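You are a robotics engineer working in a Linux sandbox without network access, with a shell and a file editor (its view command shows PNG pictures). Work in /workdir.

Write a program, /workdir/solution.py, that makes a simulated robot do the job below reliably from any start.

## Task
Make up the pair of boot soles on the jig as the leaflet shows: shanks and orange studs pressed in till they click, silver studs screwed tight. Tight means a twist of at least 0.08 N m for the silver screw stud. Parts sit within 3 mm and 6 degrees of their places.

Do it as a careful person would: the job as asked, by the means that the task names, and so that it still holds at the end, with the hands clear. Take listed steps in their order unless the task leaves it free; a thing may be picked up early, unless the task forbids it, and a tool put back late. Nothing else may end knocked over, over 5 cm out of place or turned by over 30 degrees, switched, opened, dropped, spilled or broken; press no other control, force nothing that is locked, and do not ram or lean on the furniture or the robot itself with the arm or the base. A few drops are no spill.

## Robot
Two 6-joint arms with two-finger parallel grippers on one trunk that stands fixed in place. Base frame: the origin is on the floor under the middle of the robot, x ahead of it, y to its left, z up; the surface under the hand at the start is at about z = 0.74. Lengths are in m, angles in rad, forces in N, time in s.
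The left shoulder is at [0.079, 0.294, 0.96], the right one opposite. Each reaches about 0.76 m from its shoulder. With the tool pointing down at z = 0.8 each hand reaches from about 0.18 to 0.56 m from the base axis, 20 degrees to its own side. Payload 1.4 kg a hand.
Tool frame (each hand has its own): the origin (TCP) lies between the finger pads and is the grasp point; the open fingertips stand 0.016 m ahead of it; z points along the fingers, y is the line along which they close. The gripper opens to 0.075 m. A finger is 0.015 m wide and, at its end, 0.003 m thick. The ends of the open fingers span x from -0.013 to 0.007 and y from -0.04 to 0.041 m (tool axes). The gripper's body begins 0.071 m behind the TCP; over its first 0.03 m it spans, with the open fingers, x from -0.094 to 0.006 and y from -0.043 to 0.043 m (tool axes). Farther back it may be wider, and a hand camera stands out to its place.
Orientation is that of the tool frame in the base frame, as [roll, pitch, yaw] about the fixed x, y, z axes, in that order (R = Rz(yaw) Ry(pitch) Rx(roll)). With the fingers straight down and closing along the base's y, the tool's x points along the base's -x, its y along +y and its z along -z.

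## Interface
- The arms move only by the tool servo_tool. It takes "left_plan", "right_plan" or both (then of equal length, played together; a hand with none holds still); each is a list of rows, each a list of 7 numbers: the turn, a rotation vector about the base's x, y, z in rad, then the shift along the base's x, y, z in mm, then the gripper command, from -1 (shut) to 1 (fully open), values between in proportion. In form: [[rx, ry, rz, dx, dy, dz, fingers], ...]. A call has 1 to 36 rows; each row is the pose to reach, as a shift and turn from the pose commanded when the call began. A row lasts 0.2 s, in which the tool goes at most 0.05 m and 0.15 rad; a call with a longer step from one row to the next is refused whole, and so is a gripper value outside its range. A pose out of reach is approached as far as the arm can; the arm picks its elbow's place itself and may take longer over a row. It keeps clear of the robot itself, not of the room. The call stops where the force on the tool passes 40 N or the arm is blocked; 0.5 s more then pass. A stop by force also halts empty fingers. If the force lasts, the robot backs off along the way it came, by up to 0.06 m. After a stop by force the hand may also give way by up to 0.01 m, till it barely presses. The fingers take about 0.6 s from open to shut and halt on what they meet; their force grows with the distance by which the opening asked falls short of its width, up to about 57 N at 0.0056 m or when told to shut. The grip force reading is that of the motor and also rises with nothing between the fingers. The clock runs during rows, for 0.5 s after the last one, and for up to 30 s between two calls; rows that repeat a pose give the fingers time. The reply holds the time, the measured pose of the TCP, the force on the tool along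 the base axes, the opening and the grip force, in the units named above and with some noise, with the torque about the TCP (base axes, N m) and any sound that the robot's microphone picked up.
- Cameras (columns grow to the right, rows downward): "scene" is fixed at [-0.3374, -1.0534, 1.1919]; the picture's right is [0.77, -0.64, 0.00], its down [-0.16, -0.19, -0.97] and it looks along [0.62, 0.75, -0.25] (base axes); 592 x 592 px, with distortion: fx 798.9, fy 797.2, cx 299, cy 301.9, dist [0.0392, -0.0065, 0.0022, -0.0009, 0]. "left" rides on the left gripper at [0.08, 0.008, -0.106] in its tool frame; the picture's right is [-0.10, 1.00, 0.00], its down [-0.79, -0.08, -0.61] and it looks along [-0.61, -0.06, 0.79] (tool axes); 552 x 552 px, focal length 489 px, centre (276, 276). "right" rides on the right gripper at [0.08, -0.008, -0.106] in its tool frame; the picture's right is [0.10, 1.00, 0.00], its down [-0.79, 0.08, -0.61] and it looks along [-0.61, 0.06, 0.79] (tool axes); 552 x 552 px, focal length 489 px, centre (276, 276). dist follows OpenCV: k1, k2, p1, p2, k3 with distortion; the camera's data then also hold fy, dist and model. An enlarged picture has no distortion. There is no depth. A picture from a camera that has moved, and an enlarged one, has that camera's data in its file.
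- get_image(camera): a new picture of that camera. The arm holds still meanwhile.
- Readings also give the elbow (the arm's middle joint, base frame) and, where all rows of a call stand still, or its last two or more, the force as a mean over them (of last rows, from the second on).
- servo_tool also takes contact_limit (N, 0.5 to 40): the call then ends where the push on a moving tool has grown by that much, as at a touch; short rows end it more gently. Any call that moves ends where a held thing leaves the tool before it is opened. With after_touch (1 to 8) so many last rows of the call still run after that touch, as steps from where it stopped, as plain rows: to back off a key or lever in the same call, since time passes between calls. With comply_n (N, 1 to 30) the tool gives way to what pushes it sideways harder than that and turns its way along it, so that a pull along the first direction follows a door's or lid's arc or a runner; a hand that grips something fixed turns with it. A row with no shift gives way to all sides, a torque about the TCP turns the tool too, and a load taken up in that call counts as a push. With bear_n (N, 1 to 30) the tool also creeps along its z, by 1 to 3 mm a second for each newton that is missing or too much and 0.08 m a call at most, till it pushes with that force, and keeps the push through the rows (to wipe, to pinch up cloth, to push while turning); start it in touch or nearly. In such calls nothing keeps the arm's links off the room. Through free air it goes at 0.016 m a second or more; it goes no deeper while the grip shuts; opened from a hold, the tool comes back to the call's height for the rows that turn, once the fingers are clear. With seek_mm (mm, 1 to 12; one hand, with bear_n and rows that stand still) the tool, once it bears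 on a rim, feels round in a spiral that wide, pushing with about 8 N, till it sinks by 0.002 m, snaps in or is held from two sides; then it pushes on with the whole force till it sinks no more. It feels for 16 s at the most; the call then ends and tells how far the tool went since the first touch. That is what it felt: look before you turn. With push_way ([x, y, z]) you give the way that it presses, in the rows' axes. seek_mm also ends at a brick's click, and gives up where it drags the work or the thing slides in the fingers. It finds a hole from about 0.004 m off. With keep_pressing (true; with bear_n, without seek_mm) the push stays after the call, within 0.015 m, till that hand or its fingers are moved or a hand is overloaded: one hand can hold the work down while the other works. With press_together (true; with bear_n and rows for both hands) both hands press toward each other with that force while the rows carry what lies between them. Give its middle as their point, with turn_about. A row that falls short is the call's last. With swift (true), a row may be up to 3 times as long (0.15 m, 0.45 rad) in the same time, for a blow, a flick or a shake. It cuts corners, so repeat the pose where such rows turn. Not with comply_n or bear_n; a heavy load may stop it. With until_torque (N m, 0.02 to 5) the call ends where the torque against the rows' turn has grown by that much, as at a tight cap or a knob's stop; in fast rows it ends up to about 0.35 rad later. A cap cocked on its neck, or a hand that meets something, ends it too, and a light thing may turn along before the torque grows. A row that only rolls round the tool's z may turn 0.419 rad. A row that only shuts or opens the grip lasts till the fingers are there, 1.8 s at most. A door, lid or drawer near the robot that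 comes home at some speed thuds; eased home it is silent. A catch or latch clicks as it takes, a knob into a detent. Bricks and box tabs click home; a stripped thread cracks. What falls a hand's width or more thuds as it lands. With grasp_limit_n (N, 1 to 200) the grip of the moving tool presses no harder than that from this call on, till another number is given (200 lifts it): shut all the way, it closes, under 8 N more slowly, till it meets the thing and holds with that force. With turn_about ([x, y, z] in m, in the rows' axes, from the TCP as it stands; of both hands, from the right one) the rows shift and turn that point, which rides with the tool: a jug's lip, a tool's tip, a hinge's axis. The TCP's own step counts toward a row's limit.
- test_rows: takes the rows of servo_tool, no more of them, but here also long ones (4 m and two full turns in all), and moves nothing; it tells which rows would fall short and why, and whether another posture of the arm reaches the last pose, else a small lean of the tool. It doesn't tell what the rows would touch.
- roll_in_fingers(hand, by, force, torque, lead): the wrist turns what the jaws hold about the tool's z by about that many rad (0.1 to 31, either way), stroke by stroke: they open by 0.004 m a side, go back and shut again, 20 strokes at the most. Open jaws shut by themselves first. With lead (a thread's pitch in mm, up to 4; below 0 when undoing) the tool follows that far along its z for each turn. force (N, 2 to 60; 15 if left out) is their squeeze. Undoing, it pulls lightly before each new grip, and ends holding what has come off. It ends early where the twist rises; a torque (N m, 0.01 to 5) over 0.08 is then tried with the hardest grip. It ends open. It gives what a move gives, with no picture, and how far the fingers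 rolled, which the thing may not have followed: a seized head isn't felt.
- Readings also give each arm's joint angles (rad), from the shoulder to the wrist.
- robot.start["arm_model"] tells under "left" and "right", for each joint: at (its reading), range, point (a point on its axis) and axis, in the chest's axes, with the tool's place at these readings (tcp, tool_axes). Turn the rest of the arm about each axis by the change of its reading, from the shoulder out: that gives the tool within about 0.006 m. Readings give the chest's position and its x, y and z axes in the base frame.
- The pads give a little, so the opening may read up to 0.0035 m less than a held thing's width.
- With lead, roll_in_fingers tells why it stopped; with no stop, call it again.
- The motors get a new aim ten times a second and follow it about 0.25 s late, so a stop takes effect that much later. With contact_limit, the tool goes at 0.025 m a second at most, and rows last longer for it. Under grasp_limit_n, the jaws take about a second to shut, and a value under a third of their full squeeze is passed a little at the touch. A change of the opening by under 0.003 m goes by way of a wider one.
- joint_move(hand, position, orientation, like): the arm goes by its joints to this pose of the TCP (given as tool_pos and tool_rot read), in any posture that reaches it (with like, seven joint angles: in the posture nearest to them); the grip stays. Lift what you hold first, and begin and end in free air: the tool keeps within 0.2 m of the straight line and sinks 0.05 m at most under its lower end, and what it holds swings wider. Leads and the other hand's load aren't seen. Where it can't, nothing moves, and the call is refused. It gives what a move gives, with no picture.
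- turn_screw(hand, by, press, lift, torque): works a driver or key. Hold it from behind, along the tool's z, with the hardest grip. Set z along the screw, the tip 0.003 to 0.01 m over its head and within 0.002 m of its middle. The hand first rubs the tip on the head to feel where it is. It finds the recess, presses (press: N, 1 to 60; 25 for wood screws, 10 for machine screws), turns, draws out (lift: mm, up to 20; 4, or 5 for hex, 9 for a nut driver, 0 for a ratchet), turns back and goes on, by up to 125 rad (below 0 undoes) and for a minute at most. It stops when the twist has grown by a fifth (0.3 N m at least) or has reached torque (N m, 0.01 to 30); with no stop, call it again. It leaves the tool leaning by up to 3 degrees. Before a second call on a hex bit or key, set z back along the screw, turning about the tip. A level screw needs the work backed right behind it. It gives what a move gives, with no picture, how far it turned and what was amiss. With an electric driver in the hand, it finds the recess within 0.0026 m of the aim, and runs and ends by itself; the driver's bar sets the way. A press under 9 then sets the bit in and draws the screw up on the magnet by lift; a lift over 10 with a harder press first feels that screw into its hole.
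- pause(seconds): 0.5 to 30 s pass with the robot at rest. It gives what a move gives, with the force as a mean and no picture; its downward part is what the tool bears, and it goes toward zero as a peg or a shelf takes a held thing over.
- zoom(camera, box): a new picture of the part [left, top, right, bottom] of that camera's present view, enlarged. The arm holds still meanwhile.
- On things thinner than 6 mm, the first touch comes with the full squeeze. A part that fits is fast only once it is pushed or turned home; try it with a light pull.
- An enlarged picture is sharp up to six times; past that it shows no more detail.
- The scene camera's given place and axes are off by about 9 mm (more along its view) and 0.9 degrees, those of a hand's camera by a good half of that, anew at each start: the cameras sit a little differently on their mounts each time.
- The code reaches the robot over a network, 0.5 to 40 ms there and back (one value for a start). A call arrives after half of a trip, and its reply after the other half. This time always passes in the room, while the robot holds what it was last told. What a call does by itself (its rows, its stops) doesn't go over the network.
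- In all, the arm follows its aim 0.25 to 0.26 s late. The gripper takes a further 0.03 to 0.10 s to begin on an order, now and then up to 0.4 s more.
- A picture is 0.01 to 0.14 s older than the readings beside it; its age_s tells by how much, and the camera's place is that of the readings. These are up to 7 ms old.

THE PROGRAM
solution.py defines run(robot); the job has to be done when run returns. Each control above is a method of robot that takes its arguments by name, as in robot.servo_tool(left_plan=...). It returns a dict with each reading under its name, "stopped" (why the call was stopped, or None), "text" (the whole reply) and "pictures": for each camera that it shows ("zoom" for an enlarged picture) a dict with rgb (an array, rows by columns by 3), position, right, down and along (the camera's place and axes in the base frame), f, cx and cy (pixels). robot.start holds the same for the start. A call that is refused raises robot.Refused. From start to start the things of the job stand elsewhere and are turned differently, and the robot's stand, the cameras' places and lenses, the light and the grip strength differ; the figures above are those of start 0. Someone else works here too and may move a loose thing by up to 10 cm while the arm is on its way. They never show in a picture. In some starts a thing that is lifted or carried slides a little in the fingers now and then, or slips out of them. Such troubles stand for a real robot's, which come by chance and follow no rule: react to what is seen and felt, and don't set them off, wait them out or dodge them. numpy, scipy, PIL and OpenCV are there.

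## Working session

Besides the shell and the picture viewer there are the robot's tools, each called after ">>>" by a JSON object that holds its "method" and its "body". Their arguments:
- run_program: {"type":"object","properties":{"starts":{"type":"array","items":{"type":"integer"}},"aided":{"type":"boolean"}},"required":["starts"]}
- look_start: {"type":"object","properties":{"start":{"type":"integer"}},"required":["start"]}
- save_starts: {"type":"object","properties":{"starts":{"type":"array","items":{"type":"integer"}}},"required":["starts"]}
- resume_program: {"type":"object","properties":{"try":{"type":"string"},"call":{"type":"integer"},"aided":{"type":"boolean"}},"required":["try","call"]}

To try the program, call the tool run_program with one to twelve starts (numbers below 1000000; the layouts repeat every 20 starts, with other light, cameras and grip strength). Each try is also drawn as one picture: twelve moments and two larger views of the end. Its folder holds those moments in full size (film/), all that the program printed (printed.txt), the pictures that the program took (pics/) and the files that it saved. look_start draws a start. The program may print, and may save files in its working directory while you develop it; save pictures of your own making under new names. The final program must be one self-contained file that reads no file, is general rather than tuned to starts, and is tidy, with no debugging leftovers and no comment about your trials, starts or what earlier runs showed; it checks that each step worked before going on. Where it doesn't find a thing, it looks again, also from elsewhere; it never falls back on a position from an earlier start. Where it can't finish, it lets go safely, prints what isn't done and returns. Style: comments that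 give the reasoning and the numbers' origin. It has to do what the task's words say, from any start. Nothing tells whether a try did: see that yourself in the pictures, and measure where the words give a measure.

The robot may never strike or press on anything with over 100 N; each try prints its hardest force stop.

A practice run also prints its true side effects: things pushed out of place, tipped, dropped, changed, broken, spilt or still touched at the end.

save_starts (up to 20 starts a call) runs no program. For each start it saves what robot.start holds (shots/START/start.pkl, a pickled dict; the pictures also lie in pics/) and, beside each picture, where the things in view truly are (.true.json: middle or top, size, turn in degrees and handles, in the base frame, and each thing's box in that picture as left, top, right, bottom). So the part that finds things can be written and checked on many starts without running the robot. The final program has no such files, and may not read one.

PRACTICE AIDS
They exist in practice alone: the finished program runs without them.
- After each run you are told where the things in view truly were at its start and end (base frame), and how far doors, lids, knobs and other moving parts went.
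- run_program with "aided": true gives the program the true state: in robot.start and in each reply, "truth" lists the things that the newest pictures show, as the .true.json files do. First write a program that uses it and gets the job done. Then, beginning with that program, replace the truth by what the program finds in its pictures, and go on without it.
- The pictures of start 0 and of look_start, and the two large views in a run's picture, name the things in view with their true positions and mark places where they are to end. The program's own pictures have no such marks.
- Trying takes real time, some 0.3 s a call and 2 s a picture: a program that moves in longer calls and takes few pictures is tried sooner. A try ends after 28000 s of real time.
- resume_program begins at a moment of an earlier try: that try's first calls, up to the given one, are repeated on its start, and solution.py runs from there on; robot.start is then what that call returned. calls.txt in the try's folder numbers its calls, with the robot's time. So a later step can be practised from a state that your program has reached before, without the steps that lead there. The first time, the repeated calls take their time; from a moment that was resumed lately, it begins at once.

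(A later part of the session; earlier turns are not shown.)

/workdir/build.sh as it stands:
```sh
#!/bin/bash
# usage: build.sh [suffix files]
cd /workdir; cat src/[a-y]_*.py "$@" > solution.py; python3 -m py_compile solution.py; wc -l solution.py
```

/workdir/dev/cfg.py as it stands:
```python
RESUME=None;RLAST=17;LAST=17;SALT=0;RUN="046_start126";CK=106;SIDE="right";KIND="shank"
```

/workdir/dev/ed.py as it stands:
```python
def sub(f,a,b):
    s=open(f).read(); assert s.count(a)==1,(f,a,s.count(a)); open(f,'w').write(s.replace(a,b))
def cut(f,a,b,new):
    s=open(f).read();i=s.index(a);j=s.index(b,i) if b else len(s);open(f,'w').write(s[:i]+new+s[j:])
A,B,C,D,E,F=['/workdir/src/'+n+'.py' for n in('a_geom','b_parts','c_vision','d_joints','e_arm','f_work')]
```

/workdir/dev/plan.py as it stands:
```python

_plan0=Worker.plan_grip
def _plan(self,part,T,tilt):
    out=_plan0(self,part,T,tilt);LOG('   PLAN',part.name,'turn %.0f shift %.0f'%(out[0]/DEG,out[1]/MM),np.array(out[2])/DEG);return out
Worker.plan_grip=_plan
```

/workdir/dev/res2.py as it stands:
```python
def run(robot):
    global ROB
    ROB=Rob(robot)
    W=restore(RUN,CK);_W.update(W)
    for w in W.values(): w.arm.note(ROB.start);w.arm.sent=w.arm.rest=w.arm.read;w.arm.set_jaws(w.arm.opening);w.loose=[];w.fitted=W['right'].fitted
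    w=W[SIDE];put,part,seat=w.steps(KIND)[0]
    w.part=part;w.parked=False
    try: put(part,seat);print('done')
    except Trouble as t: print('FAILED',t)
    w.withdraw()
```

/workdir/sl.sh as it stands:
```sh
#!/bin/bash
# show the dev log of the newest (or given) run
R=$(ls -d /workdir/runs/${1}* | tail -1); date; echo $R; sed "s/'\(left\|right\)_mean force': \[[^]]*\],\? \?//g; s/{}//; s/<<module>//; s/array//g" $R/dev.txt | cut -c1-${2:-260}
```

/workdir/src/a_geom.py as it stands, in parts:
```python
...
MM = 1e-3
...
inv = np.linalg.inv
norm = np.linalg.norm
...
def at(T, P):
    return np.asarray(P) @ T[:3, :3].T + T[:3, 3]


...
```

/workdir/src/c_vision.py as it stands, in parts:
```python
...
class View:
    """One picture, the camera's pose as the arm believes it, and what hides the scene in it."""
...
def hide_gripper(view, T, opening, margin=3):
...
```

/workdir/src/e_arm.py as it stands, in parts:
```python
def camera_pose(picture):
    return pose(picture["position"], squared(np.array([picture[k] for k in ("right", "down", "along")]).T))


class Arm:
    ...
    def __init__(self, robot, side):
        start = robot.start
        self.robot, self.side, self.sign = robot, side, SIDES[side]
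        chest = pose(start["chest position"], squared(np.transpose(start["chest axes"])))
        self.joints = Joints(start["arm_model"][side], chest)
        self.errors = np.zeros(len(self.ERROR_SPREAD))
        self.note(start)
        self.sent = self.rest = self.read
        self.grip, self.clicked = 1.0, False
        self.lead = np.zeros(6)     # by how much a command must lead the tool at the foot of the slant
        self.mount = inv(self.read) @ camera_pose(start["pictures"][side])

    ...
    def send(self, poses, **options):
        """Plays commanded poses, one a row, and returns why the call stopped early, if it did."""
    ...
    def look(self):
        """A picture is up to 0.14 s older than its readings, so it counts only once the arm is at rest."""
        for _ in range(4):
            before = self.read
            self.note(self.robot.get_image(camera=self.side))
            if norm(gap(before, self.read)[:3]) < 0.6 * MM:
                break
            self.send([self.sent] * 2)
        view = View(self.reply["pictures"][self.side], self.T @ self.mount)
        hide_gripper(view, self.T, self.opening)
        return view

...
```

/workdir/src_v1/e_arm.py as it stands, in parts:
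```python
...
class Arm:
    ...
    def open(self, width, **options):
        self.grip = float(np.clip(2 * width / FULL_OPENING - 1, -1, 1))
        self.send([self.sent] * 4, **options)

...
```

>>> {"method": "resume_program", "body": {"try": "046_start126", "call": 117}}

```text
start 126: the program crashed; ended at 223 s after 3 calls; force stops 0; side effects: none; picture: runs/047_start126/film.png
truly, at the start (base frame, m): left boot sole middle [0.567, 0.343, 0.757], turned -92.0 degrees; right boot sole middle [0.557, -0.437, 0.757], turned -86.0 degrees; yellow clamp bar middle [0.653, -0.317, 0.758], turned -88.0 degrees; black shank middle [0.607, 0.215, 0.754], turned 0.0 degrees; orange stud middle [0.512, 0.19, 0.756], turned -90.0 degrees; orange stud middle [0.512, 0.24, 0.756], turned -90.0 degrees; orange stud middle [0.557, 0.19, 0.756], turned -90.0 degrees; orange stud middle [0.557, 0.24, 0.756], turned -90.0 degrees; silver screw stud middle [0.467, 0.19, 0.757], turned -90.0 degrees; silver screw stud middle [0.467, 0.24, 0.757], turned -90.0 degrees; black shank middle [0.593, -0.308, 0.754], turned 2.0 degrees; orange stud middle [0.497, -0.286, 0.756], turned -88.0 degrees; orange stud middle [0.499, -0.336, 0.756], turned -88.0 degrees; orange stud middle [0.542, -0.285, 0.756], turned -88.0 degrees; orange stud middle [0.544, -0.335, 0.756], turned -88.0 degrees; silver screw stud middle [0.452, -0.287, 0.757], turned -88.0 degrees
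truly, at the end (base frame, m): left boot sole middle [0.567, 0.068, 0.756], turned -90.0 degrees; right boot sole middle [0.567, -0.039, 0.756], turned -90.0 degrees; yellow clamp bar middle [0.511, 0.015, 0.766], turned 90.0 degrees; black shank middle [0.607, 0.215, 0.754], turned 0.0 degrees; orange stud middle [0.512, 0.19, 0.756], turned -90.0 degrees; orange stud middle [0.512, 0.24, 0.756], turned -90.0 degrees; orange stud middle [0.557, 0.19, 0.756], turned -90.0 degrees; orange stud middle [0.557, 0.24, 0.756], turned -90.0 degrees; silver screw stud middle [0.467, 0.19, 0.757], turned -90.0 degrees; silver screw stud middle [0.467, 0.24, 0.757], turned -90.0 degrees; black shank middle [0.605, -0.263, 0.76], turned -68.0 degrees; orange stud middle [0.498, -0.286, 0.756], turned -88.0 degrees; orange stud middle [0.499, -0.336, 0.756], turned -88.0 degrees; orange stud middle [0.543, -0.285, 0.756], turned -88.0 degrees; orange stud middle [0.544, -0.335, 0.756], turned -88.0 degrees; silver screw stud middle [0.453, -0.287, 0.757], turned -88.0 degrees
Traceback (most recent call last):
  File "solution.py", line 1772, in run
    try: put(part,seat);print('done')
         ~~~^^^^^^^^^^^
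  File "solution.py", line 1747, in _g
    LOG('=====',k,self.side,part.name,_tm.strftime('%H:%M:%S'));return f(self,part,seat)
                                                                       ~^^^^^^^^^^^^^^^^
  File "solution.py", line 1504, in press_in
    top = at(self.bring(part, seat, push_held) @ seat, UP * part.body[:, 2].max())
             ~~~~~~~~~~^^^^^^^^^^^^^^^^^^^^^^^
  File "solution.py", line 1471, in bring
    return persist(once)
  File "solution.py", line 980, in persist
    return step()
  File "solution.py", line 1463, in once
    self.take_fallen_shank()
    ~~~~~~~~~~~~~~~~~~~~~~^^
  File "solution.py", line 1276, in take_fallen_shank
    self.take(part, part.least_tilt * DEG)
    ~~~~~~~~~^^^^^^^^^^^^^^^^^^^^^^^^^^^^^
  File "solution.py", line 1202, in take
    T = self.locate(part)
  File "solution.py", line 1096, in locate
    return self.search(part.name, spot, first + aside)
           ~~~~~~~~~~~^^^^^^^^^^^^^^^^^^^^^^^^^^^^^^^^
  File "solution.py", line 1020, in search
    found = spot(self.arm.look())
                 ~~~~~~~~~~~~~^^
  File "solution.py", line 1685, in _look
    v=_look0(self,*a,**k)
  File "solution.py", line 940, in look
    self.note(self.robot.get_image(camera=self.side))
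    ~~~~~~~~~^^^^^^^^^^^^^^^^^^^^^^^^^^^^^^^^^^^^^^^^
  File "solution.py", line 760, in note
    self.opening = reply[self.side + "_grip_width"]
                   ~~~~~^^^^^^^^^^^^^^^^^^^^^^^^^^^
KeyError: 'right_grip_width'
```

```bash
cd /workdir && cat > /tmp/e3.py <<'EOF'
exec(open('dev/ed.py').read())
cut(E,'''        """A picture is up to 0.14 s older''','''        hide_gripper(view, self.T''','''        """A picture is up to 0.14 s old, so it counts only if the camera has not moved since the last reading."""
        for _ in range(3):
            picture = self.robot.get_image(camera=self.side)["pictures"][self.side]
            if norm(picture["position"] - at(self.read, self.drawn_mount[:3, 3])) < 1 * MM:
                break
            self.send([self.sent] * 2)
        view = View(picture, self.T @ self.mount)
''')
sub(E,'''        self.mount = inv(self.read) @ camera_pose(start["pictures"][side])''','''        self.mount = self.drawn_mount = inv(self.read) @ camera_pose(start["pictures"][side])''')
sub('dev/res2.py',"w.loose=[];","w.loose=[];w.arm.drawn_mount=inv(w.arm.read)@camera_pose(robot.get_image(camera=w.side)['pictures'][w.side]);")
EOF
python3 /tmp/e3.py; ./build.sh dev/harness.py dev/cfg.py dev/real.py dev/plan.py dev/res2.py
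```

```text
1773 solution.py
```

>>> {"method": "resume_program", "body": {"try": "046_start126", "call": 117}}

```text
start 126: the program ran to its end; ended at 908 s after 410 calls; force stops 2, the hardest at 40 N; side effects: none; picture: runs/048_start126/film.png
truly, at the start (base frame, m): left boot sole middle [0.567, 0.343, 0.757], turned -92.0 degrees; right boot sole middle [0.557, -0.437, 0.757], turned -86.0 degrees; yellow clamp bar middle [0.653, -0.317, 0.758], turned -88.0 degrees; black shank middle [0.607, 0.215, 0.754], turned 0.0 degrees; orange stud middle [0.512, 0.19, 0.756], turned -90.0 degrees; orange stud middle [0.512, 0.24, 0.756], turned -90.0 degrees; orange stud middle [0.557, 0.19, 0.756], turned -90.0 degrees; orange stud middle [0.557, 0.24, 0.756], turned -90.0 degrees; silver screw stud middle [0.467, 0.19, 0.757], turned -90.0 degrees; silver screw stud middle [0.467, 0.24, 0.757], turned -90.0 degrees; black shank middle [0.593, -0.308, 0.754], turned 2.0 degrees; orange stud middle [0.497, -0.286, 0.756], turned -88.0 degrees; orange stud middle [0.499, -0.336, 0.756], turned -88.0 degrees; orange stud middle [0.542, -0.285, 0.756], turned -88.0 degrees; orange stud middle [0.544, -0.335, 0.756], turned -88.0 degrees; silver screw stud middle [0.452, -0.287, 0.757], turned -88.0 degrees
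truly, at the end (base frame, m): left boot sole middle [0.567, 0.068, 0.756], turned -90.0 degrees; right boot sole middle [0.567, -0.039, 0.756], turned -90.0 degrees; yellow clamp bar middle [0.511, 0.015, 0.766], turned 90.0 degrees; black shank middle [0.607, 0.215, 0.754], turned 0.0 degrees; orange stud middle [0.512, 0.19, 0.756], turned -90.0 degrees; orange stud middle [0.512, 0.24, 0.756], turned -90.0 degrees; orange stud middle [0.557, 0.19, 0.756], turned -90.0 degrees; orange stud middle [0.557, 0.24, 0.756], turned -90.0 degrees; silver screw stud middle [0.467, 0.19, 0.757], turned -90.0 degrees; silver screw stud middle [0.467, 0.24, 0.757], turned -90.0 degrees; black shank middle [0.365, -0.303, 0.747], turned -108.0 degrees; orange stud middle [0.679, -0.285, 0.756], turned -116.0 degrees; orange stud middle [0.657, -0.33, 0.756], turned -116.0 degrees; orange stud middle [0.72, -0.304, 0.756], turned -115.0 degrees; orange stud middle [0.698, -0.349, 0.756], turned -115.0 degrees; silver screw stud middle [0.639, -0.265, 0.757], turned -115.0 degrees
Trying again: the shank is no longer where it was seen.
Trying again: the right arm was stopped: stopped in row 19 (right hand): the held thing left the tool; the commanded pose is now the measured one.
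Trying again: the fingers missed the ends of the shank.
Trying again: the fingers missed the ends of the shank.
Trying again: the shank is no longer where it was seen.
Trying again: the shank is no longer where it was seen.
Trying again: the shank is no longer where it was seen.
Trying again: the shank is no longer where it was seen.
Trying again: the shank is no longer where it was seen.
Trying again: the shank is no longer where it was seen.
Trying again: the shank is no longer where it was seen.
FAILED the shank is no longer where it was seen
```

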